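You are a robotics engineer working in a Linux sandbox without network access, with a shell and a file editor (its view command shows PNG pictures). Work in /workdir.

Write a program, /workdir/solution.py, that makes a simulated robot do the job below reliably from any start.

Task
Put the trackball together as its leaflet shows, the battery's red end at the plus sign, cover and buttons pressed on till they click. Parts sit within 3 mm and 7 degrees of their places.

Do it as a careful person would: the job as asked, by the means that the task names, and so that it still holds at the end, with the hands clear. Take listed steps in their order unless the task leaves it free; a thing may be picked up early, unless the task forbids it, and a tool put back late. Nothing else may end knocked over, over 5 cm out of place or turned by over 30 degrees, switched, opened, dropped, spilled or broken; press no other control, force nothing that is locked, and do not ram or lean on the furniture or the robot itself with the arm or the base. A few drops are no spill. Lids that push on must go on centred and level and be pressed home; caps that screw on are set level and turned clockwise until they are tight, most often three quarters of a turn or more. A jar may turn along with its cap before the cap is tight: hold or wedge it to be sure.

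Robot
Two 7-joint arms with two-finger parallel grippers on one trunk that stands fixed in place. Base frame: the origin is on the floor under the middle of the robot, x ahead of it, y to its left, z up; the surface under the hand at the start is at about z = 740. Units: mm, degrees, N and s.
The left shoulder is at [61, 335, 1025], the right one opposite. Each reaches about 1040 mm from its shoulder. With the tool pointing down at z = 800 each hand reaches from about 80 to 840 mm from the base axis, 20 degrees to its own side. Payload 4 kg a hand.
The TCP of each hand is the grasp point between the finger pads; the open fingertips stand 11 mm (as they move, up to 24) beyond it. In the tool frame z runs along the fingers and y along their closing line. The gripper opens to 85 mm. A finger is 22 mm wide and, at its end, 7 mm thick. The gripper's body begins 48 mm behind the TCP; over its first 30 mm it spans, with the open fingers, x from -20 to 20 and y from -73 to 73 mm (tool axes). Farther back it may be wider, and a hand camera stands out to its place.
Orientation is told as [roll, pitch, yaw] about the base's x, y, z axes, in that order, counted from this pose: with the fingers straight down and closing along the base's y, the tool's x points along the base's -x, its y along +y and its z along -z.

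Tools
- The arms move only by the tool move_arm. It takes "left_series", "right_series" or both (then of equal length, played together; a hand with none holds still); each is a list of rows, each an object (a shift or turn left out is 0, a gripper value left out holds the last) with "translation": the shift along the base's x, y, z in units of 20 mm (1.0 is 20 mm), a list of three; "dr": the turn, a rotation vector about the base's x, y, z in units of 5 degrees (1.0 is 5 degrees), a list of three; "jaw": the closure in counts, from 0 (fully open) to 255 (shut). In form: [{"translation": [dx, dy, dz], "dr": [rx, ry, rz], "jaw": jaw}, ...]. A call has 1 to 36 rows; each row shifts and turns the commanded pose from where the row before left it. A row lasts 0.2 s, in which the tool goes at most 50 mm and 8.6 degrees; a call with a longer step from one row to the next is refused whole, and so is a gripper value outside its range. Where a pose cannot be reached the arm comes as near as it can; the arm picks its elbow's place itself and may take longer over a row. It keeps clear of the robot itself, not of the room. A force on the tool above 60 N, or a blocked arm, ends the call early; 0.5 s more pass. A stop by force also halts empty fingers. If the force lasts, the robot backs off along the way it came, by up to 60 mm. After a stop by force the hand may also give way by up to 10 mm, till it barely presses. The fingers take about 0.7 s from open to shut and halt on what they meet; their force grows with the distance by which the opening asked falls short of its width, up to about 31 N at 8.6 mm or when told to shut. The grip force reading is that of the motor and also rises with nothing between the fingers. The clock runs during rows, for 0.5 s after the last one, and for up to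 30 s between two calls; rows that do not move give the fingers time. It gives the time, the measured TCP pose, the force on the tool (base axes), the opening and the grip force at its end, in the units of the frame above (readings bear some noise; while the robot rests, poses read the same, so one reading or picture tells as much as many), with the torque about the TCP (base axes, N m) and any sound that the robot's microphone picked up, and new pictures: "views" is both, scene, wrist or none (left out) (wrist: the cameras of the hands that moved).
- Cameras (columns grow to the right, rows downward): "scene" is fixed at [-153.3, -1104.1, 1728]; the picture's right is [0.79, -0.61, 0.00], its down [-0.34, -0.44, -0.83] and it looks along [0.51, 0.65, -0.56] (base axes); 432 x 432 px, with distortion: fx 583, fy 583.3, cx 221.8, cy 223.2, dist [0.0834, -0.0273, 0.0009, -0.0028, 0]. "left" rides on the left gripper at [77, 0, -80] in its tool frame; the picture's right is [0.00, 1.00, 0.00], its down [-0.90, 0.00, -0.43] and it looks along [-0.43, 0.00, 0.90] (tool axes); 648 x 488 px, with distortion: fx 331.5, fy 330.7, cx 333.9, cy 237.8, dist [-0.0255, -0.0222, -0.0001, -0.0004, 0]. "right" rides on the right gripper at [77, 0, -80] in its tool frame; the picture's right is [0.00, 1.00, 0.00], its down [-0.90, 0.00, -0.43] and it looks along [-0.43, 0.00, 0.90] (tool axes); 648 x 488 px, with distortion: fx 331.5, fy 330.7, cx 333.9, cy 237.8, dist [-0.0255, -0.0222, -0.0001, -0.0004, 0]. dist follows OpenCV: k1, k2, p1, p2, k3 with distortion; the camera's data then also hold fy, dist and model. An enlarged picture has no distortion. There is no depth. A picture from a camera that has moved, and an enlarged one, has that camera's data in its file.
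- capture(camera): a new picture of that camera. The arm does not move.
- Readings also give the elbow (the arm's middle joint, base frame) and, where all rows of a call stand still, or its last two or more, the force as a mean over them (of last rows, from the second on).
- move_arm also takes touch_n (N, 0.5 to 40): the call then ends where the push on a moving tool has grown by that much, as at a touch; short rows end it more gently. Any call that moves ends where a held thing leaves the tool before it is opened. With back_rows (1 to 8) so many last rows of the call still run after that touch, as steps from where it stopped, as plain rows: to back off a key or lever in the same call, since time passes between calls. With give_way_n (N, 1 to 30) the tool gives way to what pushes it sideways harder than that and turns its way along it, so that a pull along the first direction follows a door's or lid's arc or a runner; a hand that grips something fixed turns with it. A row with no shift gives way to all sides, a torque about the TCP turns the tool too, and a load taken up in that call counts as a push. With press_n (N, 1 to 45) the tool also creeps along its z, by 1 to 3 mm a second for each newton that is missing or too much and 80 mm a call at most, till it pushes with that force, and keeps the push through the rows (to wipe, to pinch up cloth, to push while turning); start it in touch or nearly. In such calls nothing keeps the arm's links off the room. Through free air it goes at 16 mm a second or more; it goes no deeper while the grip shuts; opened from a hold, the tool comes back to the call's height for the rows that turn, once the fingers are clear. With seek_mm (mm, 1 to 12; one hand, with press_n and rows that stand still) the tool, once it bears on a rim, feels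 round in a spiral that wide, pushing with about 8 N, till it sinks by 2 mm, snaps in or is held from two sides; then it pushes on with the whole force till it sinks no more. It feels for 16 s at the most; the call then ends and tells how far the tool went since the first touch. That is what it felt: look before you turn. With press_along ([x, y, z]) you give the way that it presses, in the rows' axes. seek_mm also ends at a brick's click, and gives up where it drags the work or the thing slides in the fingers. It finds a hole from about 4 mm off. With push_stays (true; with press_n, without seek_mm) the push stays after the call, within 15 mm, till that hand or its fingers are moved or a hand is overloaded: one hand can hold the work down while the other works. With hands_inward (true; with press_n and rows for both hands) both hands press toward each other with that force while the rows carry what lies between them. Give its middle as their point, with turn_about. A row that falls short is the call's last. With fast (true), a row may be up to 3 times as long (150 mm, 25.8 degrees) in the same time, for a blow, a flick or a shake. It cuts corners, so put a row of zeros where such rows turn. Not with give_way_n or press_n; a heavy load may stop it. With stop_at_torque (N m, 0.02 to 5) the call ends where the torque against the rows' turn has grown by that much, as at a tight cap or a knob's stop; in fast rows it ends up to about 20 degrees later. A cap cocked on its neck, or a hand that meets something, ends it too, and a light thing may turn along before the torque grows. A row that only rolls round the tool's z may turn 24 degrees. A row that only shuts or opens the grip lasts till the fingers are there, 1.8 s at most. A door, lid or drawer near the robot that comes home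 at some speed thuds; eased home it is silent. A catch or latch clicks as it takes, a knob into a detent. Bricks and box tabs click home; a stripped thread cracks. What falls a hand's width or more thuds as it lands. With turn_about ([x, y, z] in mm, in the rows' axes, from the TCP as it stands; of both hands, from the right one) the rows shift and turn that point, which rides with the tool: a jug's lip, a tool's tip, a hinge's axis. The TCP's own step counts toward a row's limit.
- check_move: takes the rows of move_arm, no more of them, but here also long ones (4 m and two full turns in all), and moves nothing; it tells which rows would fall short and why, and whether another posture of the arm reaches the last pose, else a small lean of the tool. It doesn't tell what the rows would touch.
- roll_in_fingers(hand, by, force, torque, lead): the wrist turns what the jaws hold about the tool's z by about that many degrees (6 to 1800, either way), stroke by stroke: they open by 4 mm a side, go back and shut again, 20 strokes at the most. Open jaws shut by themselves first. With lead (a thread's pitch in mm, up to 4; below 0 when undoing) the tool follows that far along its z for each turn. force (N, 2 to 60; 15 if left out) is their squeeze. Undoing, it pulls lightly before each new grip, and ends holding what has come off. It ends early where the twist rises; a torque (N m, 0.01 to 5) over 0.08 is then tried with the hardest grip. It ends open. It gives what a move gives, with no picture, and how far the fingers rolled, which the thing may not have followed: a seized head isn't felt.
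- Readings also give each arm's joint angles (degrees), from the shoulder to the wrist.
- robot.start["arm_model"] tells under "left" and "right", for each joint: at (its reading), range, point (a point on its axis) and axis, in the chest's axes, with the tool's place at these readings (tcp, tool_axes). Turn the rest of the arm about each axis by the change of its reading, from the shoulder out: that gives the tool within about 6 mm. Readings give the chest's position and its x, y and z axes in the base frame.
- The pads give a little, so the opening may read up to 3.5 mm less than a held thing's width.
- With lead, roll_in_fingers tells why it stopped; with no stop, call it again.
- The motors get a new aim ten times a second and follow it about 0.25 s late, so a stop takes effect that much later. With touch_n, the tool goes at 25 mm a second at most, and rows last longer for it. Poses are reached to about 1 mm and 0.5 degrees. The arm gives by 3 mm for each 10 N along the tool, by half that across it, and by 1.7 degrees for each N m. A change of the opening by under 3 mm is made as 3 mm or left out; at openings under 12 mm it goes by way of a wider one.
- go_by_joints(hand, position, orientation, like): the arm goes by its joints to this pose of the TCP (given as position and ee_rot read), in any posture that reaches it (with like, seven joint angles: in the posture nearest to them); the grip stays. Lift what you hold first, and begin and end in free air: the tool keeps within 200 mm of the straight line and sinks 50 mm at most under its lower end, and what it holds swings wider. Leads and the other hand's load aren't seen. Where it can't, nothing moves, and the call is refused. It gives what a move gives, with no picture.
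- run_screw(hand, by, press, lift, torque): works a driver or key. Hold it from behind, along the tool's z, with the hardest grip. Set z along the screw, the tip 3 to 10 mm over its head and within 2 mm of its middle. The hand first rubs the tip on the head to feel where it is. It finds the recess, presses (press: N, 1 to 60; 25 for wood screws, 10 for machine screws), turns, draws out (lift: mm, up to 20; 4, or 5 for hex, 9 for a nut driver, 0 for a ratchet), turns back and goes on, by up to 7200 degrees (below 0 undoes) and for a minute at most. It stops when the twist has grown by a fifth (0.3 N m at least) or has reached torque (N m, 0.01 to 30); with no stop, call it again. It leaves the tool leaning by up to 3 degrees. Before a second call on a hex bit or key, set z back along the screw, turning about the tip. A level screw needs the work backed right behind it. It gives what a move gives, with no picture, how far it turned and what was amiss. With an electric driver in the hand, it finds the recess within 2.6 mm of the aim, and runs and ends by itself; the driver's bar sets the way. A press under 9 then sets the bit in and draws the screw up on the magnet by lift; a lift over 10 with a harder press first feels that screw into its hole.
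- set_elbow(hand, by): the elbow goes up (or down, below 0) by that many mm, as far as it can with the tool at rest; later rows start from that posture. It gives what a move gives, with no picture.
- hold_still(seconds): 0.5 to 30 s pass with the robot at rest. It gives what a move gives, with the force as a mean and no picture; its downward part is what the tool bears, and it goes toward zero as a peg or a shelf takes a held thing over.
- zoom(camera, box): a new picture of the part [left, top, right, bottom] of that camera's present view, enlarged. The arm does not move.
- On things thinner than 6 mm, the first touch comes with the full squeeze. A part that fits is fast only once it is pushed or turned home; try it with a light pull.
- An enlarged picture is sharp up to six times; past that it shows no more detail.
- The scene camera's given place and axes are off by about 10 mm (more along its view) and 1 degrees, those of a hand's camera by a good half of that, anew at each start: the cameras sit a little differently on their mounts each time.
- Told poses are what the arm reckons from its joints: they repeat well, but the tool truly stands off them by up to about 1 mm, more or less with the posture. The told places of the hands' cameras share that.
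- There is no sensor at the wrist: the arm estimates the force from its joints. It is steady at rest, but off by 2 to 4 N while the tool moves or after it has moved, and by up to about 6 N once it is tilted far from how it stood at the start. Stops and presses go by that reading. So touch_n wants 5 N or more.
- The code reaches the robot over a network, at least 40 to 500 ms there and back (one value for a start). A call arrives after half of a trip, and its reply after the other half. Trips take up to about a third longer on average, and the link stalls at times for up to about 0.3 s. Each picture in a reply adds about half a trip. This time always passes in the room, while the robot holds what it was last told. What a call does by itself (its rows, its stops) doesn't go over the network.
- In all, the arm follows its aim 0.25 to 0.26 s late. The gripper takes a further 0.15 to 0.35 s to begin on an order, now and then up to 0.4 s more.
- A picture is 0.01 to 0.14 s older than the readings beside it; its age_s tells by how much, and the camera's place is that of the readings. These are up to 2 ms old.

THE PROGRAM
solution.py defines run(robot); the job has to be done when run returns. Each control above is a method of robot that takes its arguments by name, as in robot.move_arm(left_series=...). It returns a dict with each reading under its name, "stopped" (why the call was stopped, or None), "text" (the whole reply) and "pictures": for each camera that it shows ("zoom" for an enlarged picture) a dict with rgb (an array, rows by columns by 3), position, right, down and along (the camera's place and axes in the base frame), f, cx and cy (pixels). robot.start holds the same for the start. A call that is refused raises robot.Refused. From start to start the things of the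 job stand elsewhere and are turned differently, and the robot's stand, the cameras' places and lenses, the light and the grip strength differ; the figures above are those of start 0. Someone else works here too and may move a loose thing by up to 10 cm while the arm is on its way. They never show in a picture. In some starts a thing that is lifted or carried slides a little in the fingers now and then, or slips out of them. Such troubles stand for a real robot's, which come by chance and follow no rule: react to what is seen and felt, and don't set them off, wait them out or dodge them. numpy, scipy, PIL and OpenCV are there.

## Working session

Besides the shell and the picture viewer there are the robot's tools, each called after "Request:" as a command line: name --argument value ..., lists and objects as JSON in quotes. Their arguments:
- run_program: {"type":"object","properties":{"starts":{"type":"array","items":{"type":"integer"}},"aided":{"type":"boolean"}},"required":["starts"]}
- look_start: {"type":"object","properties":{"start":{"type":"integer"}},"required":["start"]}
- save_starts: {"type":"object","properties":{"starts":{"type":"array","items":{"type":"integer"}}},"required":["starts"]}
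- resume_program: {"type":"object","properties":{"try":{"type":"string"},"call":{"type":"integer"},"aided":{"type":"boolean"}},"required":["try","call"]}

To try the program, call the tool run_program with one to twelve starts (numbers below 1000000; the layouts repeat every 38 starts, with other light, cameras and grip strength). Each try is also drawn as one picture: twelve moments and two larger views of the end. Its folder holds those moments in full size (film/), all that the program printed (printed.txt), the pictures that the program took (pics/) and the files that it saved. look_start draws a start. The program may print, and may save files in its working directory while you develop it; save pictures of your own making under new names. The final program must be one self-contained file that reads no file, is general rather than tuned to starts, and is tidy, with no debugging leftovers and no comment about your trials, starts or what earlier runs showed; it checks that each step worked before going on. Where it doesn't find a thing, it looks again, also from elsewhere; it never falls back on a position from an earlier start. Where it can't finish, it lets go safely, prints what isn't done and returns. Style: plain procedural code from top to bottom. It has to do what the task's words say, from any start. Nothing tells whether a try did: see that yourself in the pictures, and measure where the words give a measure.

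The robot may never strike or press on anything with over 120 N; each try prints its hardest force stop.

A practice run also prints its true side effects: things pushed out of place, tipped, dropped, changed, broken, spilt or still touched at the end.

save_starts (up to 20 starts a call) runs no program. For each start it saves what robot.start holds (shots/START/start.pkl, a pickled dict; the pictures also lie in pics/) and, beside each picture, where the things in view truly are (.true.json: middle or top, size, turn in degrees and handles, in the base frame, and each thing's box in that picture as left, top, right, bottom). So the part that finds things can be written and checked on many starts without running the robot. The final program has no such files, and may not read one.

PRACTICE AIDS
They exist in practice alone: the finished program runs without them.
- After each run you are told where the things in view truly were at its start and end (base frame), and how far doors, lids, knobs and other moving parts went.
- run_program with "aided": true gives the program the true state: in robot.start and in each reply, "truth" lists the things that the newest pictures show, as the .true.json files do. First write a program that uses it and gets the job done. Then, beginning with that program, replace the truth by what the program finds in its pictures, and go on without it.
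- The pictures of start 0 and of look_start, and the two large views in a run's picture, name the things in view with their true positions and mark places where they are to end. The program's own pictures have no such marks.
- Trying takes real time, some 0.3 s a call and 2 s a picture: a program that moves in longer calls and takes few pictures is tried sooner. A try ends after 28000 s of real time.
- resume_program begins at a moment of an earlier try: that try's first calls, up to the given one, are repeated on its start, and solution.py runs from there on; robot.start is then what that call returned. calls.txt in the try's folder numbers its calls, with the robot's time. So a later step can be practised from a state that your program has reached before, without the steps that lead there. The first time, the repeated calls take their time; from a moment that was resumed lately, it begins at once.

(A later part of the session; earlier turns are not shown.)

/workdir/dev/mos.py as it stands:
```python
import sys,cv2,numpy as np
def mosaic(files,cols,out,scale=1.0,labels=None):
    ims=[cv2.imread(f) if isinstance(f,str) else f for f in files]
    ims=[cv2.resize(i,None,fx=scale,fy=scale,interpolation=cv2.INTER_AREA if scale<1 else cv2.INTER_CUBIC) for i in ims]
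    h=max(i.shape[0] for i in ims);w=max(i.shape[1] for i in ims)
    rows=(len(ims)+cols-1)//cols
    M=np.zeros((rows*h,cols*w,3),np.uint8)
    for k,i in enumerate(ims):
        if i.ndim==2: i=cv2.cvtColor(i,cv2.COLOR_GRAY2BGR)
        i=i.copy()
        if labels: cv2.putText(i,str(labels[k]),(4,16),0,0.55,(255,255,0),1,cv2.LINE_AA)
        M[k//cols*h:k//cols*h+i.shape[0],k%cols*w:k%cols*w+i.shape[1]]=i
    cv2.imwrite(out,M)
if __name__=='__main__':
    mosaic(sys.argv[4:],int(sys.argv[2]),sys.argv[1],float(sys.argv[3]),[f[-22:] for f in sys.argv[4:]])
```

```bash
cd /workdir && ls -la . dev runs && cat dev/a_geom.py
```

```text
.:
total 56
drwxr-xr-x  7 agent agent  4096 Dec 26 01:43 .
drwxr-xr-x 22 root  root   4096 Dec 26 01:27 ..
drwxr-xr-x  2 agent agent  4096 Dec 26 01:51 dev
drwxr-xr-x  2 agent agent  4096 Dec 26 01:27 pics
drwxr-xr-x 22 agent agent  4096 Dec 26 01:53 runs
drwxr-xr-x 42 agent agent  4096 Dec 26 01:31 shots
-rw-r--r--  1 agent agent 22164 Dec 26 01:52 solution.py
drwxr-xr-x  3 agent agent  4096 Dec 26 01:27 start0

dev:
total 100
drwxr-xr-x 2 agent agent 4096 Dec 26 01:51 .
drwxr-xr-x 7 agent agent 4096 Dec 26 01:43 ..
-rw-r--r-- 1 agent agent 5136 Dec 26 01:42 a_geom.py
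-rw-r--r-- 1 agent agent 8616 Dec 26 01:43 c_see.py
-rw-r--r-- 1 agent agent 6475 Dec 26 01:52 d_move.py
-rw-r--r-- 1 agent agent 3287 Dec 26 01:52 dbg.py
-rw-r--r-- 1 agent agent 1038 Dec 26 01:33 e1.py
-rw-r--r-- 1 agent agent  933 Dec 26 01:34 e2.py
-rw-r--r-- 1 agent agent 1428 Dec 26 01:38 e3.py
-rw-r--r-- 1 agent agent 2473 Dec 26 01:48 e4.py
-rw-r--r-- 1 agent agent 1937 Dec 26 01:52 e5.py
-rw-r--r-- 1 agent agent 1695 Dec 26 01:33 lib0.py
-rw-r--r-- 1 agent agent 1207 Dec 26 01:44 m2.py
-rw-r--r-- 1 agent agent  366 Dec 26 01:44 m3.py
-rw-r--r-- 1 agent agent 3580 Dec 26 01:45 m4.py
-rw-r--r-- 1 agent agent 4229 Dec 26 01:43 meas1.py
-rw-r--r-- 1 agent agent  831 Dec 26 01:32 mos.py
-rw-r--r-- 1 agent agent 1554 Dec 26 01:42 ortho.py
-rw-r--r-- 1 agent agent 2077 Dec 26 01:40 pts.py
-rw-r--r-- 1 agent agent  871 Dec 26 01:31 tab.py

runs:
total 88
drwxr-xr-x 22 agent agent 4096 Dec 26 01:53 .
drwxr-xr-x  7 agent agent 4096 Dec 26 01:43 ..
drwxr-xr-x  3 agent agent 4096 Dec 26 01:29 002_start1
drwxr-xr-x  4 agent agent 4096 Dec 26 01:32 004_start1
drwxr-xr-x  4 agent agent 4096 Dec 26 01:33 005_start1
drwxr-xr-x  4 agent agent 4096 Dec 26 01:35 006_start10
drwxr-xr-x  4 agent agent 4096 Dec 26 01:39 007_start39
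drwxr-xr-x  4 agent agent 4096 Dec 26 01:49 008_start39
drwxr-xr-x  4 agent agent 4096 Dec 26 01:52 009_start0
drwxr-xr-x  4 agent agent 4096 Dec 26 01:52 009_start13
drwxr-xr-x  4 agent agent 4096 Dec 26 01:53 010_start10
drwxr-xr-x  4 agent agent 4096 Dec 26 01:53 010_start17
drwxr-xr-x  4 agent agent 4096 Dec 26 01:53 010_start19
drwxr-xr-x  4 agent agent 4096 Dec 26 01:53 010_start2
drwxr-xr-x  4 agent agent 4096 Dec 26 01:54 010_start22
drwxr-xr-x  4 agent agent 4096 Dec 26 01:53 010_start23
drwxr-xr-x  4 agent agent 4096 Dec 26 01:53 010_start25
drwxr-xr-x  4 agent agent 4096 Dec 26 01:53 010_start29
drwxr-xr-x  4 agent agent 4096 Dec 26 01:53 010_start5
drwxr-xr-x  4 agent agent 4096 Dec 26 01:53 010_start6
drwxr-xr-x  4 agent agent 4096 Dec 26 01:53 010_start7
drwxr-xr-x  4 agent agent 4096 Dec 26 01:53 010_start9
import math

import cv2
import numpy as np
from scipy.spatial import ConvexHull
from scipy.spatial.transform import Rotation

# ---------------------------------------------------------------------------
# Poses are 4 x 4 matrices, in mm and degrees.
# ---------------------------------------------------------------------------


def shift(x=0.0, y=0.0, z=0.0):
    pose = np.eye(4)
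    pose[:3, 3] = x, y, z
    return pose


def turn(x=0.0, y=0.0, z=0.0):
    """A pose that only turns, by this rotation vector."""
    pose = np.eye(4)
    pose[:3, :3] = Rotation.from_rotvec([x, y, z], degrees=True).as_matrix()
    return pose


def nudge(pose, step):
    """Shifts a pose by step[:3] and turns it about its own origin by step[3:], in its parent's axes."""
    out = turn(*step[3:]) @ pose
    out[:3, 3] = pose[:3, 3] + step[:3]
    return out


def inverse(pose):
    return np.linalg.inv(pose)


def apply(pose, points):
    return np.asarray(points, float) @ pose[:3, :3].T + pose[:3, 3]


def step_between(start, end):
    """The step for which nudge(start, step) is end."""
    spin = Rotation.from_matrix(end[:3, :3] @ start[:3, :3].T).as_rotvec(degrees=True)
    return np.r_[end[:3, 3] - start[:3, 3], spin]


def heading(pose):
    return math.degrees(math.atan2(pose[1, 0], pose[0, 0]))


def norm(vector):
    return float(np.linalg.norm(vector))


def unit(vectors):
    return vectors / (np.linalg.norm(vectors, axis=-1, keepdims=True) + 1e-12)


# ---------------------------------------------------------------------------
# Shapes: convex solids, and points along their edges to look for in pictures.
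# ---------------------------------------------------------------------------


def rounded(length, width, radius=0.0, x=0.0, y=0.0, steps=6):
    """The corners of a rectangle with rounded corners."""
    corners = []
    for quarter, (sx, sy) in enumerate([(1, 1), (-1, 1), (-1, -1), (1, -1)]):
        for angle in np.radians(90 * quarter + np.linspace(0, 90, steps + 1 if radius else 1)):
            corners.append([x + sx * (length / 2 - radius) + radius * math.cos(angle),
                            y + sy * (width / 2 - radius) + radius * math.sin(angle)])
    return np.array(corners)


def circle(radius, x=0.0, y=0.0, steps=36):
    angles = np.arange(steps) * 2 * math.pi / steps
    return np.c_[x + radius * np.cos(angles), y + radius * np.sin(angles)]


def layers(*outlines):
    """Stacks (outline, height) pairs into a cloud of corners."""
    return np.vstack([np.c_[outline, np.full(len(outline), z)] for outline, z in outlines])


def box(x0, x1, y0, y1, z0, z1):
    return np.array([[x, y, z] for x in (x0, x1) for y in (y0, y1) for z in (z0, z1)], float)


def edge_points(a, b, face1, face2, spacing):
    count = max(1, round(norm(b - a) / spacing))
    return [np.r_[a + (b - a) * (k + 0.5) / count, unit(b - a), face1, face2] for k in range(count)]


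def solid(corners, tone=None, spacing=2.0):
    """The convex hull of the corners. With a tone, its outline is looked for in pictures."""
    hull = ConvexHull(corners)
    edges = []
    for face, neighbours in enumerate(hull.neighbors if tone else []):
        for k, other in enumerate(neighbours):
            normal, other_normal = hull.equations[face, :3], hull.equations[other, :3]
            if other > face and normal @ other_normal < 0.99999:
                a, b = corners[np.delete(hull.simplices[face], k)]
                edges += edge_points(a, b, normal, other_normal, spacing)
    return {"corners": corners[hull.vertices], "planes": np.unique(hull.equations.round(5), axis=0),
            "edges": np.reshape(edges, (-1, 12)), "tone": tone}


def marking(outline, z, tone, spacing=1.5, hole=False):
    """The border of a flat patch that faces up, or of a hole in one; the outline runs anticlockwise."""
    corners = layers((outline, z))
    up = np.array([0.0, 0.0, 1.0])
    edges = []
    for a, b in zip(corners, np.roll(corners, -1, axis=0)):
        outward = unit(np.cross(b - a, up)) * (-1 if hole else 1)
        edges += edge_points(a, b, up, unit(0.01 * outward - up), spacing)
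    return {"edges": np.array(edges), "tone": tone}


def placed(pieces, pose):
    """The solids among the pieces, carried to a pose."""
    back = inverse(pose)
    return [{"corners": apply(pose, piece["corners"]), "planes": piece["planes"] @ back, "tone": piece["tone"]}
            for piece in pieces if "planes" in piece]


def rays_hit(solids, starts, ends, margin=0.0):
    """Which of the segments pass through one of the solids, grown by the margin."""
    starts, ends = np.broadcast_arrays(starts, ends)
    hit = np.zeros(len(starts), bool)
    for piece in solids:
        normals, offsets = piece["planes"][:, :3], piece["planes"][:, 3] - margin
        a, b = starts @ normals.T + offsets, ends @ normals.T + offsets
        crossing = a / np.where(abs(a - b) < 1e-9, 1e-9, a - b)
        enter = np.where(a > 0, np.where(b > 0, 2.0, crossing), 0.0).max(axis=1, initial=0.0)
        leave = np.where((a <= 0) & (b > 0), crossing, 1.0).min(axis=1, initial=1.0)
        hit |= enter < leave
    return hit
```

```bash
cd /workdir && cat dev/c_see.py dev/d_move.py
```

```text
# ---------------------------------------------------------------------------
# Pictures, and fitting shapes to the edges in them
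# ---------------------------------------------------------------------------

CAMERA_ON_TOOL = shift(77, 0, -80) @ turn(y=-25.5) @ turn(z=90)

# For each tone: the weights of log red, green and blue that rise on a thing of that
# colour, and the least rise that counts as its edge.
TONES = {"dark": ([-0.6, -0.6, 0.2], 0.25), "light": ([0.3, 0.3, 0.4], 0.25), "white": ([-0.8, 0.0, 1.0], 0.10),
         "red": ([1.0, -1.0, 0.0], 0.25), "orange": ([1.0, -0.5, -0.5], 0.20), "green": ([-1.0, 1.0, 0.0], 0.15),
         "blue": ([-1.0, 0.0, 1.0], 0.30), "brown": ([1.0, -1.3, 0.0], 0.10)}


def make_view(picture, hand, width):
    """A hand camera's picture, with the told poses of camera and tool and the opening of the fingers."""
    camera = np.eye(4)
    axes = np.array([picture["right"], picture["down"], picture["along"]], float).T
    camera[:3, :3] = Rotation.from_matrix(axes).as_matrix()
    camera[:3, 3] = picture["position"]
    return {"hand": hand, "rgb": np.ascontiguousarray(picture["rgb"]), "width": width,
            "tool": camera @ inverse(CAMERA_ON_TOOL),
            "focal": np.array([picture["f"], picture.get("fy", picture["f"])], float),
            "centre": np.array([picture["cx"], picture["cy"]], float),
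            "dist": np.array(picture.get("dist", np.zeros(5)), float)}


def camera_pose(view, mounts):
    return view["tool"] @ nudge(CAMERA_ON_TOOL, mounts[view["hand"]])


def project(view, points):
    """Pixels of points that are given in the camera's frame."""
    flat = np.clip(points[..., :2] / np.maximum(points[..., 2:], 1.0), -1.4, 1.4)
    x, y = flat[..., 0], flat[..., 1]
    k1, k2, p1, p2, k3 = view["dist"]
    r2 = x * x + y * y
    gain = 1 + r2 * (k1 + r2 * (k2 + r2 * k3))
    bent = np.stack([x * gain + 2 * p1 * x * y + p2 * (r2 + 2 * x * x),
                     y * gain + 2 * p2 * x * y + p1 * (r2 + 2 * y * y)], axis=-1)
    return bent * view["focal"] + view["centre"]


def in_picture(view, pixels, border=2.0):
    height, width = view["rgb"].shape[:2]
    return ((pixels >= border) & (pixels <= [width - 1 - border, height - 1 - border])).all(axis=-1)


def sample(image, pixels):
    """The image's values at a two-dimensional array of pixels."""
    pixels = pixels.astype(np.float32)
    return cv2.remap(image, pixels[..., 0], pixels[..., 1], cv2.INTER_LINEAR, borderMode=cv2.BORDER_REPLICATE)


def outline_in_view(view, camera, pieces, pose, blockers):
    """The points of a thing's outline that a view shows: place, pixel, outward normal, px per mm and tone."""
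    eye = apply(inverse(pose), camera[:3, 3])
    to_camera = inverse(camera) @ pose
    edges, tones = [np.zeros((0, 12))], []
    for piece in pieces:
        towards = eye - piece["edges"][:, :3]
        facing = [(piece["edges"][:, k:k + 3] * towards).sum(axis=1) > 0 for k in (6, 9)]
        edges.append(piece["edges"][facing[0] != facing[1] if "planes" in piece else facing[0]])
        tones += [piece["tone"]] * len(edges[-1])
    edges, tones = np.vstack(edges), np.array(tones, str)
    points, towards = edges[:, :3], unit(eye - edges[:, :3])
    outward = unit(np.cross(edges[:, 3:6], towards))
    outward *= np.sign((outward * (edges[:, 6:9] + edges[:, 9:12])).sum(axis=1))[:, None]
    local = apply(to_camera, points)
    pixels = project(view, local)
    along = project(view, apply(to_camera, points + 0.1 * edges[:, 3:6])) - pixels
    normals = unit(np.c_[along[:, 1], -along[:, 0]])
    normals *= np.sign(((project(view, apply(to_camera, points + outward)) - pixels) * normals).sum(axis=1))[:, None]
    scale = view["focal"][0] / np.maximum(local[:, 2], 1.0)
    keep = in_picture(view, pixels, 4.0) & (local[:, 2] > 30) & (np.linalg.norm(along, axis=1) > 0.03 * scale)
    beside = points + 0.5 * outward
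    for piece in pieces:
        if "planes" in piece:
            same = (tones == piece["tone"])[keep, None]
            keep[keep] = ~rays_hit([piece], (beside + towards * 0.6)[keep] - 80 * same * towards[keep], eye, -0.1)
    keep[keep] = ~rays_hit(blockers, apply(pose, points + 2.0 * towards)[keep], camera[:3, 3], 0.7)
    return {"points": points[keep], "pixels": pixels[keep], "normals": normals[keep], "scale": scale[keep],
            "tones": tones[keep]}


def find_edges(view, outline, reach):
    """Looks along each outline normal, up to reach mm, for the step in its tone. Gives offsets (px) and weights."""
    count = len(outline["pixels"])
    if not count:
        return np.zeros(0), np.zeros(0)
    if "smooth" not in view:
        view["smooth"] = cv2.GaussianBlur(view["rgb"].astype(np.float32), (0, 0), 0.7)
    half = 12
    spacing = np.maximum(reach * outline["scale"] / half, 0.45)
    along = np.arange(-half - 4, half + 5) * spacing[:, None]
    normals = outline["normals"]
    line = outline["pixels"][:, None] + along[..., None] * normals[:, None]
    tangent = (np.c_[-normals[:, 1], normals[:, 0]] * np.clip(0.3 * outline["scale"], 0.5, 2.0)[:, None])[:, None]
    colours = np.mean([sample(view["smooth"], line + k * tangent) for k in (-2, -1, 0, 1, 2)], axis=0)
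    weights = np.array([TONES[tone][0] for tone in outline["tones"]])
    least = np.array([TONES[tone][1] for tone in outline["tones"]])
    level = (np.log(colours + 8.0) * weights[:, None]).sum(axis=2)
    drop = (level[:, :-8] + level[:, 1:-7] + level[:, 2:-6] - level[:, 6:-2] - level[:, 7:-1] - level[:, 8:]) / 3
    sharp = level[:, 3:-5] - level[:, 5:-3]
    distance = abs(along[:, 4:-4]) / np.maximum(reach * outline["scale"], 2.0)[:, None]
    merit = np.minimum(drop, 4 * least[:, None]) + 0.8 * sharp
    best = np.argmax(np.where(distance <= 1, merit * (1 - 0.3 * distance ** 2), -9), axis=1)
    rows = np.arange(count)
    # The edge lies where the colour is half way between those of its two sides.
    window = colours[rows[:, None], best[:, None] + np.arange(9)]
    inside, outside = window[:, :2].mean(axis=1), window[:, -2:].mean(axis=1)
    contrast = inside - outside
    share = ((window - outside[:, None]) * contrast[:, None]).sum(axis=2) / ((contrast ** 2).sum(axis=1) + 1e-6)[:, None]
    offsets = (best - half + np.clip(share, 0, 1).sum(axis=1) - 4.5) * spacing
    return offsets, np.clip(drop[rows, best] / least - 0.6, 0, 1)


def fit(terms, start, sigma, reaches):
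    """Finds the parameters that lay outlines onto the edges in pictures.

    A term is (view, pieces, poses, blockers), where poses(parameters) gives the camera's and the thing's pose.
    Gives the parameters, their covariance, and for each term the number of outline points in view and of those
    that lie on an edge.
    """
    start, sigma = np.array(start, float), np.array(sigma, float)
    params, counts, stiffness = start.copy(), [], np.eye(len(start))
    for reach in reaches:
        slopes, misses, weights, sizes, scales = [], [], [], [], []
        for view, pieces, poses, blockers in terms:
            camera, pose = poses(params)
            outline = outline_in_view(view, camera, pieces, pose, blockers)
            offsets, found = find_edges(view, outline, reach)
            columns = []
            for delta in np.eye(len(params)) * 0.01:
                camera, pose = poses(params + delta)
                moved = project(view, apply(inverse(camera) @ pose, outline["points"])) - outline["pixels"]
                columns.append((moved * outline["normals"]).sum(axis=1) / outline["scale"] / 0.01)
            slopes.append(np.array(columns).T * sigma)
            misses.append(offsets / outline["scale"])
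            weights.append(found)
            scales.append(outline["scale"])
            sizes.append(len(found))
        slopes, misses, weights, scales = np.vstack(slopes), *map(np.concatenate, (misses, weights, scales))
        noise = np.maximum(0.15 + 0.35 / scales, 0.2 * reach)
        step = np.zeros(len(params))
        for slack in (4.0, 2.5, 1.5, 1.0, 1.0):
            trust = weights / (1 + ((misses - slopes @ step) / (slack * noise)) ** 2) ** 2 / (2 * noise) ** 2
            stiffness = slopes.T @ (slopes * trust[:, None]) + np.eye(len(params))
            step = np.linalg.solve(stiffness, slopes.T @ (trust * misses) - (params - start) / sigma)
        params = params + step * sigma
        on_edge = (weights > 0.2) & (abs(misses - slopes @ step) < 2 * noise)
        counts = [(len(part), int(part.sum())) for part in np.split(on_edge, np.cumsum(sizes)[:-1])]
    return params, np.linalg.inv(stiffness) * np.outer(sigma, sigma), np.array(counts)


# ---------------------------------------------------------------------------
# Moving the arms
# ---------------------------------------------------------------------------

SIDE = {"left": 1, "right": -1}
DOWN = turn(y=180)


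def tool_at(x, y, z, yaw=0.0, pitch=0.0, roll=0.0):
    return shift(x, y, z) @ turn(z=yaw) @ turn(y=pitch) @ turn(x=roll) @ DOWN


def angles_of(tool):
    """Yaw, pitch and roll of a tool pose."""
    return Rotation.from_matrix((tool @ DOWN)[:3, :3]).as_euler("ZYX", degrees=True)


def raised(pose, by):
    return shift(z=by) @ pose


def wrapped(angle):
    return (angle + 180) % 360 - 180


def postures(hand, tools):
    """Joint angles for a stack of tool poses with the elbow up, and the wrist's distance from the shoulder."""
    side = SIDE[hand]
    span = tools[:, :3, 3] - 309.5 * tools[:, :3, 2] - [60, 330 * side, 1025]
    stretch = np.linalg.norm(span, axis=1, keepdims=True)
    line = span / stretch
    forward = np.minimum((421 ** 2 - 314.5 ** 2 + stretch ** 2) / (2 * stretch), 420.9)
    elbow = forward * line + np.sqrt(421 ** 2 - forward ** 2) * unit([0, 0, 1] - line * line[:, 2:])
    upper, lower, pointing = unit(elbow), unit(span - elbow), tools[:, :3, 2]
    elbow_axis, wrist_axis = unit(np.cross([0, 0, 1], line)), unit(np.cross(lower, pointing))

    def angle(a, b, axis):
        return np.degrees(np.arctan2((np.cross(a, b) * axis).sum(axis=1), (a * b).sum(axis=1)))

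    joints = np.c_[-side * np.degrees(np.arctan2(line[:, 1], line[:, 0])), np.degrees(np.arccos(upper[:, 2])),
                   np.zeros(len(tools)), angle(upper, lower, elbow_axis), side * angle(elbow_axis, wrist_axis, lower),
                   angle(lower, pointing, wrist_axis), side * angle(wrist_axis, -tools[:, :3, 1], pointing)]
    return joints, stretch[:, 0]


def strain(hand, tools):
    """How near each tool pose is to the arm's limits: 0 is at ease, over 1 is out of reach."""
    joints, stretch = postures(hand, np.asarray(tools))
    return np.max([np.zeros(len(joints)), (stretch - 700) / 30, (abs(joints[:, 6]) - 150) / 20,
                   (joints[:, 5] - 100) / 13, (30 - joints[:, 5]) / 16, (joints[:, 3] - 125) / 15,
                   (abs(joints[:, 4]) - 120) / 40], axis=0)


def path_between(start, end, laps=0, stride=40.0):
    """Tool poses on the straight way between two, with this many extra turns about the upright."""
    first, last = np.r_[start[:3, 3], angles_of(start)], np.r_[end[:3, 3], angles_of(end)]
    change = last - first
    change[3] = wrapped(change[3]) + 360 * laps
    count = max(1, math.ceil(max(norm(change[:3]) / stride, abs(change[3:]).sum() / 8.0)))
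    return [tool_at(*(first + change * (k + 1) / count)) for k in range(count)]


def way_round(hand, start, end, last_joint, stride=40.0):
    """The path between two tool poses on which the last joint stays in its range."""
    options = []
    for laps in (0, 1, -1):
        path = path_between(start, end, laps, stride)
        roll = np.unwrap(np.r_[last_joint, postures(hand, np.array(path))[0][:, 6]], period=360)
        options.append((max(abs(roll[-1]) - 176, 0), len(path), laps, path))
    path = min(options, key=lambda option: option[:3])[3]
    for tool in path[:-1]:
        span = tool[:3, 3] - 309.5 * tool[:3, 2] - [60, 330 * SIDE[hand], 1025]
        tool[:2, 3] -= unit(span[:2]) * max(0.0, norm(span[:2]) - math.sqrt(max(728 ** 2 - span[2] ** 2, 0)))
    return path


def command(job, name, **arguments):
    """Calls one of the robot's controls and keeps its readings."""
    reply = getattr(job["robot"], name)(**arguments)
    job["readings"].update({key: value for key, value in reply.items() if key != "pictures"})
    return reply


def read_tool(job, hand):
    roll, pitch, yaw = job["readings"][hand + "_ee_rot"]
    return tool_at(*job["readings"][hand + "_position"], yaw, pitch, roll)


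def tool_pose(job, hand):
    """Where the tool is, in the frame in which its camera's last picture was told."""
    return nudge(read_tool(job, hand), job["offsets"][hand])


def opening(job, hand):
    return float(job["readings"][hand + "_grip_width"])


def jaw_counts(width):
    return int(round(np.interp(width, [0, 8.8, 18.4, 31.2, 45.1, 58.3, 72.5, 85.2], [255, 230, 200, 160, 120, 80, 40, 0])))


def follow(job, hand, path, width=None, **options):
    """Takes the tool through a list of poses. Gives the last reply; its "stopped" tells of an early end."""
    rows = []
    for start, end in zip([tool_pose(job, hand)] + path, path):
        step = step_between(start, end)
        rows.append({"translation": (step[:3] / 20).tolist(), "dr": (step[3:] / 5).tolist()})
        if width is not None:
            rows[-1]["jaw"] = jaw_counts(width)
    for first in range(0, len(rows), 36):
        reply = command(job, "move_arm", **{hand + "_series": rows[first:first + 36]}, **options)
        if reply["stopped"]:
            break
    return reply


def move_to(job, hand, tool, stride=25.0, width=None, **options):
    return follow(job, hand, path_between(tool_pose(job, hand), tool, 0, stride), width, **options)


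def set_fingers(job, hand, width):
    return command(job, "move_arm", **{hand + "_series": [{"jaw": jaw_counts(width)}, {}]})


def look(job, hand, target=None, radius=60.0):
    """A picture from a hand's camera: all of its view, or enlarged around a point."""
    if target is None:
        picture = command(job, "capture", camera=hand)["pictures"][hand]
    else:
        whole = make_view(job["robot"].start["pictures"][hand], hand, 0.0)
        whole["tool"] = tool_pose(job, hand)
        local = apply(inverse(camera_pose(whole, job["mounts"])), target)
        size = np.array(whole["rgb"].shape[1::-1], float)
        half = size * np.clip(radius * whole["focal"][0] / max(local[2], 50) / size[1], 0.1, 0.5)
        middle = np.clip(project(whole, local), half, size - half)
        window = [int(edge) for edge in np.r_[middle - half, middle + half]]
        picture = command(job, "zoom", camera=hand, box=window)["pictures"]["zoom"]
    view = make_view(picture, hand, opening(job, hand))
    job["offsets"][hand] = step_between(read_tool(job, hand), view["tool"])
    return view


def aimed_at(target, distance, yaw, pitch):
    """The tool pose from which the camera looks straight at a point."""
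    tool = tool_at(0, 0, 0, yaw, pitch)
    camera = tool @ CAMERA_ON_TOOL
    return shift(*(target - distance * camera[:3, 2] - camera[:3, 3])) @ tool
```

```bash
cd /workdir && cat dev/dbg.py dev/m4.py dev/e5.py; sed -n 1,200p dev/meas1.py
```

```text
import sys,pickle,os
sys.path.insert(0,'/workdir/dev')
from mos import mosaic
import numpy as np, cv2
np.set_printoptions(precision=2,suppress=True,linewidth=170)
def load(*names):
    g={'__name__':'sol'}
    for n in names: exec(compile(open(f'/workdir/dev/{n}.py').read(),n,'exec'),g)
    return g
def gam(rgb,g=0.6): return (255*(rgb[...,::-1]/255.)**g).astype('uint8').copy()
def overlay(G,view,items,reach=1.0,z=2,crop=True,size=None):
    im=cv2.resize(gam(view['rgb']),None,fx=z,fy=z,interpolation=cv2.INTER_CUBIC);allp=[]
    for camera,pieces,pose,bl in items:
        o=G['outline_in_view'](view,camera,pieces,pose,bl)
        off,w=G['find_edges'](view,o,reach)
        for p,n,d,k,s in zip(o['pixels'],o['normals'],off,w,o['scale']):
            q=(p+0.5)*z-0.5;allp.append(q)
            c=(0,0,255) if k<0.2 else (0,255,0) if abs(d/s)<2*(0.15+0.35/s) else (0,255,255)
            cv2.circle(im,(int(q[0]*8),int(q[1]*8)),9,c,-1,cv2.LINE_AA,3)
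    if crop and allp:
        a=np.array(allp);lo=np.maximum(a.min(0)-25,0).astype(int);hi=(a.max(0)+25).astype(int)
        im=im[lo[1]:hi[1],lo[0]:hi[0]]
    if size:
        k=min(size/im.shape[1],size/im.shape[0]);im=cv2.resize(im,None,fx=k,fy=k,interpolation=cv2.INTER_AREA)
    return im
def orth(G,v,cam,o,ax,ay,xr,yr,s=5,grid=10,g=0.55,gain=None):
    xs=np.arange(xr[0],xr[1],1/s);ys=np.arange(yr[1],yr[0],-1/s)
    X,Y=np.meshgrid(xs,ys)
    P=np.array(o)+X[...,None]*np.array(ax)+Y[...,None]*np.array(ay)
    uv=G['project'](v,G['apply'](G['inverse'](cam),P)).astype('float32')
    im=cv2.remap(gam(v['rgb'],g),uv[...,0],uv[...,1],cv2.INTER_CUBIC)
    if gain: im=np.clip((im.astype(float)-np.percentile(im,1))*gain,0,255).astype('uint8')
    ov=im.copy()
    for x in range(int(np.ceil(xr[0]/grid))*grid,int(xr[1]),grid):
        u=int(round((x-xr[0])*s));cv2.line(ov,(u,0),(u,im.shape[0]),(255,255,0),1);cv2.putText(im,str(x),(u+1,10),0,0.4,(0,255,255),1)
    for y in range(int(np.ceil(yr[0]/grid))*grid,int(yr[1]),grid):
        u=int(round((yr[1]-y)*s));cv2.line(ov,(0,u),(im.shape[1],u),(255,255,0),1);cv2.putText(im,str(y),(0,u-1),0,0.4,(0,255,255),1)
    return cv2.addWeighted(im,0.75,ov,0.25,0)
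def wire(G,v,cam,pieces,pose,z=2,g=0.55,gain=None,col=(0,255,0)):
    im=cv2.resize(gam(v['rgb'],g),None,fx=z,fy=z,interpolation=cv2.INTER_CUBIC)
    if gain: im=np.clip((im.astype(float)-np.percentile(im,1))*gain,0,255).astype('uint8')
    eye=G['apply'](G['inverse'](pose),cam[:3,3]);sol=[p for p in pieces if 'planes' in p]
    for p in pieces:
        e=p['edges'];to=G['unit'](eye-e[:,:3]);f1=(e[:,6:9]*to).sum(1)>0;f2=(e[:,9:]*to).sum(1)>0
        k=(f1!=f2)|(f1&f2&((e[:,6:9]*e[:,9:]).sum(1)<0.93));k&=~G['rays_hit'](sol,e[:,:3]+to*0.3,eye,-0.1)
        for q in G['project'](v,G['apply'](G['inverse'](cam)@pose,e[k,:3])):
            q=(q+0.5)*z-0.5;cv2.circle(im,(int(q[0]*8),int(q[1]*8)),5,col,-1,cv2.LINE_AA,3)
    return im
import json,glob
def pics(run):
    out=[]
    for f in sorted(glob.glob(f'/workdir/runs/{run}*/pics/*.png')):
        j=json.load(open(f[:-4]+'.json'));j['rgb']=cv2.imread(f)[...,::-1].copy();j['name']=os.path.basename(f)[:-4];out.append(j)
    return out
def loadlog(path):
    L,T=pickle.load(open(path,'rb'))
    for v in L: v['rgb']=cv2.imdecode(v['rgb'],1)
    return L,T
from meas1 import *
PP=[p for p in pics('006') if not p['name'].startswith('000')]
VV=[];h='left'
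for p in PP:
    if 'zoom' not in p['name']: h=p['name'][4:]
    VV.append((make_view(p,h,85.2),'zoom' in p['name']))
Z=[v for v,z in VV if z];F=[v for v,z in VV if not z]
def pads(w):
    t=tip(w)-1;o=rounded(21.6,75,4.5,0,t-37.5);o[:,1]=np.maximum(o[:,1],t-37.5)
    return [solid(layers((o,w/2+0.1),(o,w/2+6.8))[:,[0,2,1]]*[1,s,1],'dark',1.5) for s in(1,-1)]
def padblock(w):
    t=tip(w)
    return [solid(box(-8,8,w/2+7,w/2+14,t-60,t-8)*[1,s,1]) for s in(1,-1)]+[solid(box(-20,20,-70,70,-90,t-38))]
def run(hand,names,model,groups):
    keys=['mx','my','mz','rx','ry','rz']+list(names);x=np.array([0]*6+list(names.values()),float)
    def scene(x):
        q=dict(zip(keys,x));M={hand:x[:6]};T=[]
        for (m,pose),idx in zip(model(q),groups):
            T+=[(Z[i],camera_pose(Z[i],M),m,pose,[]) for i in idx]
        T+=[(v,camera_pose(v,M),PADS,v['tool'],placed(PB,v['tool'])) for v in [f for f in F if f['hand']==hand][:6]]
        return T
    x=solve(scene,x,keys[:3],[9,7,5],keys)
    x=solve(scene,x,[k for k in keys if k[0] in'mr' and len(k)==2 or k[-1] in 'XYA'],[5,4,3,2],keys)
    x=solve(scene,x,keys,[2,1.5,1,0.7,0.5],keys)
    T=scene(x)
    return [overlay(G,t[0],[t[1:]],size=420) for t in T[:sum(map(len,groups))]],dict(zip(keys,x))
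PADS=pads(85.2);PB=padblock(85.2)
def left(q):
    cup=[solid(layers((circle(q['cR'],steps=48),1),(circle(q['cR'],steps=48),q['cH'])),'white',4)]
    hole=[marking(circle(q['hR']),q['hZ'],'white',3,True)]
    sen=[solid(box(-q['sL'],q['sL'],-q['sW'],q['sW'],0.3,q['sT']),'green',1.7),solid(box(-q['kL'],q['kL'],-q['sW'],q['sW'],q['sT'],q['kH']),'dark',1.7),marking(circle(q['dR'],steps=16),q['kH'],'red'),
         marking(circle(q['oR'],q['oD'],0,16),q['sT'],'green',1.5,True),marking(circle(q['oR'],-q['oD'],0,16),q['sT'],'green',1.5,True)]
    cyl=lambda a,b,r:layers((circle(r,steps=32),a),(circle(r,steps=32),b))[:,[2,0,1]]
    bat=[solid(cyl(-25,q['b1'],q['bR']),'blue',1.7),solid(cyl(q['b1'],q['b2'],q['bR2']),'red',1.7)]
    cp=shift(q['cX'],q['cY'],740.3)
    return [(cup,cp),(hole,cp),(sen,shift(q['sX'],q['sY'],740.3)@turn(z=q['sA'])),(bat,shift(q['bX'],q['bY'],747.3)@turn(z=q['bA']))]
def right(q):
    L,W,R,b=q['vL'],q['vW'],q['vR'],q['vB']
    cov=[solid(layers((rounded(L,W,R),q['v0']),(rounded(L,W,R),q['v1']),(rounded(L-2*b,W-2*b,R-b),24)),'green',2.3),solid(box(-q['wL'],q['wL'],-q['wW'],q['wW'],0,q['v0']),'green',2.3)]
    L,W,R,b=q['bL'],q['bW'],q['bR'],q['bB']
    btn=[solid(layers((rounded(L-2*q['bC'],W-2*q['bC'],R-q['bC']),q['b0']),(rounded(L,W,R),q['b00']),(rounded(L,W,R),q['b1']),(rounded(L-2*b,W-2*b,R-b),22)),'orange',1.7),solid(box(-q['tL'],q['tL'],-q['tW'],q['tW'],q['t0'],10),'dark',1.7)]
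    side=turn(x=90)@shift(0,0,-11)
    return [(cov,shift(q['cX'],q['cY'],740.3)@turn(z=q['cA'])),(btn,shift(q['1X'],q['1Y'],750.3)@turn(z=q['1A'])@side),(btn,shift(q['2X'],q['2Y'],750.3)@turn(z=q['2A'])@side)]
if __name__=='__main__':
  o,q=run('left',dict(cX=517,cY=216,cR=26,cH=15.5,hR=13,hZ=3,sX=508,sY=123,sA=138,sL=22,sW=12,sT=1.6,kL=9,kH=10,dR=3,oR=2.75,oD=17,bX=632,bY=205,bA=119,b1=12,b2=23.5,bR=7,bR2=7.1),left,[(0,1,2),(0,),(3,4,5),(6,7)])
  o2,q=run('right',dict(cX=514,cY=-162,cA=-125,vL=78,vW=38,vR=8,vB=2,v0=18,v1=22,wL=36,wW=16,**{'1X':567,'1Y':-49,'1A':-51,'2X':601,'2Y':-143,'2A':-20},bL=52,bW=20,bR=5,bB=2,bC=1,b0=10,b00=11,b1=20,tL=13,tW=2.5,t0=0.5),right,[(10,11,12),(13,14,15,16),(17,18)])
  mosaic([o[i] for i in(0,1,4,6,7,8)]+[o2[i] for i in (0,1,2,3,6,7)],4,'/tmp/m.png')
import pickle
def run(robot):
    job={'robot':robot,'readings':dict(robot.start),'offsets':{h:np.zeros(6) for h in SIDE},'mounts':{h:np.zeros(6) for h in SIDE}}
    truth={};LOG=[]
    def tr():
        for t in job['readings'].get('truth',[]): truth[(t['name'],tuple(t['centre']))]=t
    def keep(v,tag): v['tag']=tag;v['joints']=job['readings'][v['hand']+'_joint angles'];v['read']=read_tool(job,v['hand']);LOG.append(v);tr()
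    def travel(h,T):
        r=follow(job,h,way_round(h,tool_pose(job,h),T,job['readings'][h+'_joint angles'][6],35))
        e=step_between(tool_pose(job,h),T)
        if r['stopped'] or norm(e)>5: print('MISS',h,r['stopped'],e.round(1),job['readings'][h+'_joint angles'])
    def park(h): return tool_at(380,470*SIDE[h],1050,55*SIDE[h])
    for h in SIDE: keep(make_view(robot.start['pictures'][h],h,85.2),'start')
    for h in SIDE:
        T=park(h);yaw,pitch,roll=angles_of(T)
        try: command(job,'go_by_joints',hand=h,position=T[:3,3].tolist(),orientation=[roll,pitch,yaw],like=postures(h,T[None])[0][0].tolist())
        except robot.Refused as x: print('refused',h,x,job['readings'][h+'_joint angles'])
    for h,s in SIDE.items():
        for x,y,z,yaw,pitch in [(580,300,990,25,8),(620,130,960,10,6),(560,-40,980,0,3)]:
            travel(h,tool_at(x,y*s,z,yaw*s,pitch));keep(look(job,h),'survey')
        B=np.array([t for t in truth.values() if t['name']=='trackball base'][0]['centre'])
        phi=math.degrees(math.atan2(B[1]-330*s,B[0]-60))
        for yaw in (30,90,150,210):
            for pitch in (0,-10,10,-20,20,-30):
                T=aimed_at(B,215,phi+yaw*s,pitch)
                if strain(h,[T])[0]<0.9: break
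            else: continue
            travel(h,T);keep(look(job,h),'base')
        travel(h,raised(tool_pose(job,h),60));travel(h,park(h))
    for v in LOG: v['rgb']=cv2.imencode('.png',v['rgb'])[1]
    pickle.dump((LOG,list(truth.values())),open('log.pkl','wb'))
from dbg import *
G=load('a_geom','c_see');globals().update({k:v for k,v in G.items() if k[0]!='_'})
from scipy.optimize import least_squares
L=pickle.load(open('/workdir/runs/007_start39/log.pkl','rb'))
V=[make_view(e['pic'],'left',e['S']['left_grip_width']) for e in L if e['tag']=='basez']
VF=[make_view(e['pic'],'left',e['S']['left_grip_width']) for e in L if e['tag']=='fingz']
def tip(w): return math.sqrt(57.5**2-(w/2-5.7)**2)-33
def fingerblock(w):
    t=tip(w);o=[]
    for s in(1,-1):
        o.append(solid(box(-11,11,w/2,w/2+14,t-40,t)*[1,s,1]))
        o.append(solid(np.vstack([box(-15,15,w/2,w/2+32,t-46,t-38),box(-20,20,0,72,-90,-48)])*[1,s,1]))
    return o
names=dict(mx=0,my=0,mz=0,rx=0,ry=0,rz=0,x=535,y=-55,z=740,yaw=-83,th=9,R=14,ch=1,px=46.5,py=-44,pl=10,pw=2,sx=31,sy=-44.5,sz=25,sl=26,sw=3.5,pinx=17,piny=25,pinr=2,pinh=15,pint=17,pinr2=1,
   tipz=0,padw=11,padt=7,pady=0)
keys=list(names);x=np.array([names[k] for k in keys],float)
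x[:6]=[-7.8*0.43-0.8*0,0,0,0,0,0]
def model(q):
    pl=solid(layers((rounded(128,136,q['R']),1.5),(rounded(128,136,q['R']),q['th']-q['ch']),(rounded(128-2*q['ch'],136-2*q['ch'],q['R']-q['ch']),q['th'])),'dark',3.1)
    a,b=q['pl']/2,q['pw']/2
    plus=marking(np.array([[a,-b],[a,b],[b,b],[b,a],[-b,a],[-b,b],[-a,b],[-a,-b],[-b,-b],[-b,-a],[b,-a],[b,-b]])+[q['px'],q['py']],q['th'],'light',1.3)
    st=marking(rounded(q['sw'],q['sl'],0,q['sx'],q['sy']),q['sz'],'red',1.7)
    pins=[solid(layers((circle(q['pinr'],s*q['pinx'],q['piny'],16),q['th']),(circle(q['pinr'],s*q['pinx'],q['piny'],16),q['pinh']),(circle(q['pinr2'],s*q['pinx'],q['piny'],16),q['pint'])),'light',1.3) for s in(1,-1)]
    return [pl,plus,st]+pins
def pads(q,w):
    t=tip(w)+q['tipz']
    return [solid(box(-q['padw'],q['padw'],w/2+q['pady'],w/2+q['padt'],t-37.5,t)*[1,s,1],'dark',1.7) for s in(1,-1)]
def padblock(w):
    t=tip(w)
    return [solid(box(-12,12,w/2+5,w/2+30,t-60,t-7)*[1,s,1]) for s in(1,-1)]+[solid(box(-20,20,-70,70,-90,t-30))]
def scene(x):
    q=dict(zip(keys,x));M={'left':x[:6]};m=model(q);pose=shift(q['x'],q['y'],q['z'])@turn(z=q['yaw'])
    T=[(v,camera_pose(v,M),m,pose,placed(fingerblock(v['width']),v['tool'])) for v in V]
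    T+=[(v,camera_pose(v,M),pads(q,v['width']),v['tool'],placed(padblock(v['width']),v['tool'])) for v in VF[:6]]
    return T
def solve(scene,x,free,reaches,keys,prior=None):
    from scipy.spatial import cKDTree
    for reach in reaches:
        T=scene(x);D=[]
        for v,c,m,p,b in T:
            o=outline_in_view(v,c,m,p,b);off,w=find_edges(v,o,reach);D.append((o,off,w))
        J=[]
        for k in free:
            y=x.copy();y[keys.index(k)]+=0.02;col=[]
            for (v,c,m,p,b),(v0,c0,m0,p0,b0),(o,off,w) in zip(scene(y),T,D):
                e=np.vstack([a['edges'] for a in m])[:,:3]
                if len(o['points'])==0: col.append(np.zeros(0));continue
                pts=e[cKDTree(e).query(o['points'])[1]];pts=np.where(np.linalg.norm(pts-o['points'],axis=1)[:,None]<0.06,pts,o['points'])
                col.append(((project(v,apply(inverse(c)@p,pts))-o['pixels'])*o['normals']).sum(1)/o['scale']/0.02)
            J.append(np.concatenate(col))
        J=np.array(J).T;r=np.concatenate([off/o['scale'] for o,off,w in D]);w=np.concatenate([w for o,off,w in D])
        s=np.zeros(len(free));sg=max(0.2,reach*0.25)
        for it in range(8):
            ww=w/(1+((r-J@s)/(sg*(3 if it<3 else 1)))**2)**2
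            s=np.linalg.solve(J.T@(J*ww[:,None])+np.eye(len(s))*0.1,J.T@(ww*r))
        for k,d in zip(free,s): x[keys.index(k)]+=d
        print(reach,len(r),'med',np.median(abs((r-J@s)[w>0.2])).round(3),np.mean(w>0.2).round(2))
    print({k:round(float(v),2) for k,v in zip(keys,x)})
    return x
if __name__=='__main__':
    c=turn(0,0,0);x[:3]=CAMERA_ON_TOOL[:3,:3]@[0.8,5.3,7.8];x[3:6]=-CAMERA_ON_TOOL[:3,:3]@[-0.23,0.45,-0.73]
    x=solve(scene,x,keys[:8]+['yaw'],[5,4,3,2],keys)
    x=solve(scene,x,[k for k in keys if k not in('z','tipz','ch')],[2,1.5,1,0.7,0.7],keys)
    x=solve(scene,x,[k for k in keys if k not in('ch',)],[0.7,0.7],keys)
    pickle.dump(dict(zip(keys,x)),open('/tmp/q.pkl','wb'))
    T=scene(x)
    mosaic([overlay(G,T[i][0],[T[i][1:]],size=560) for i in (0,3,9,10,12,15)],3,'/tmp/m.png')
```

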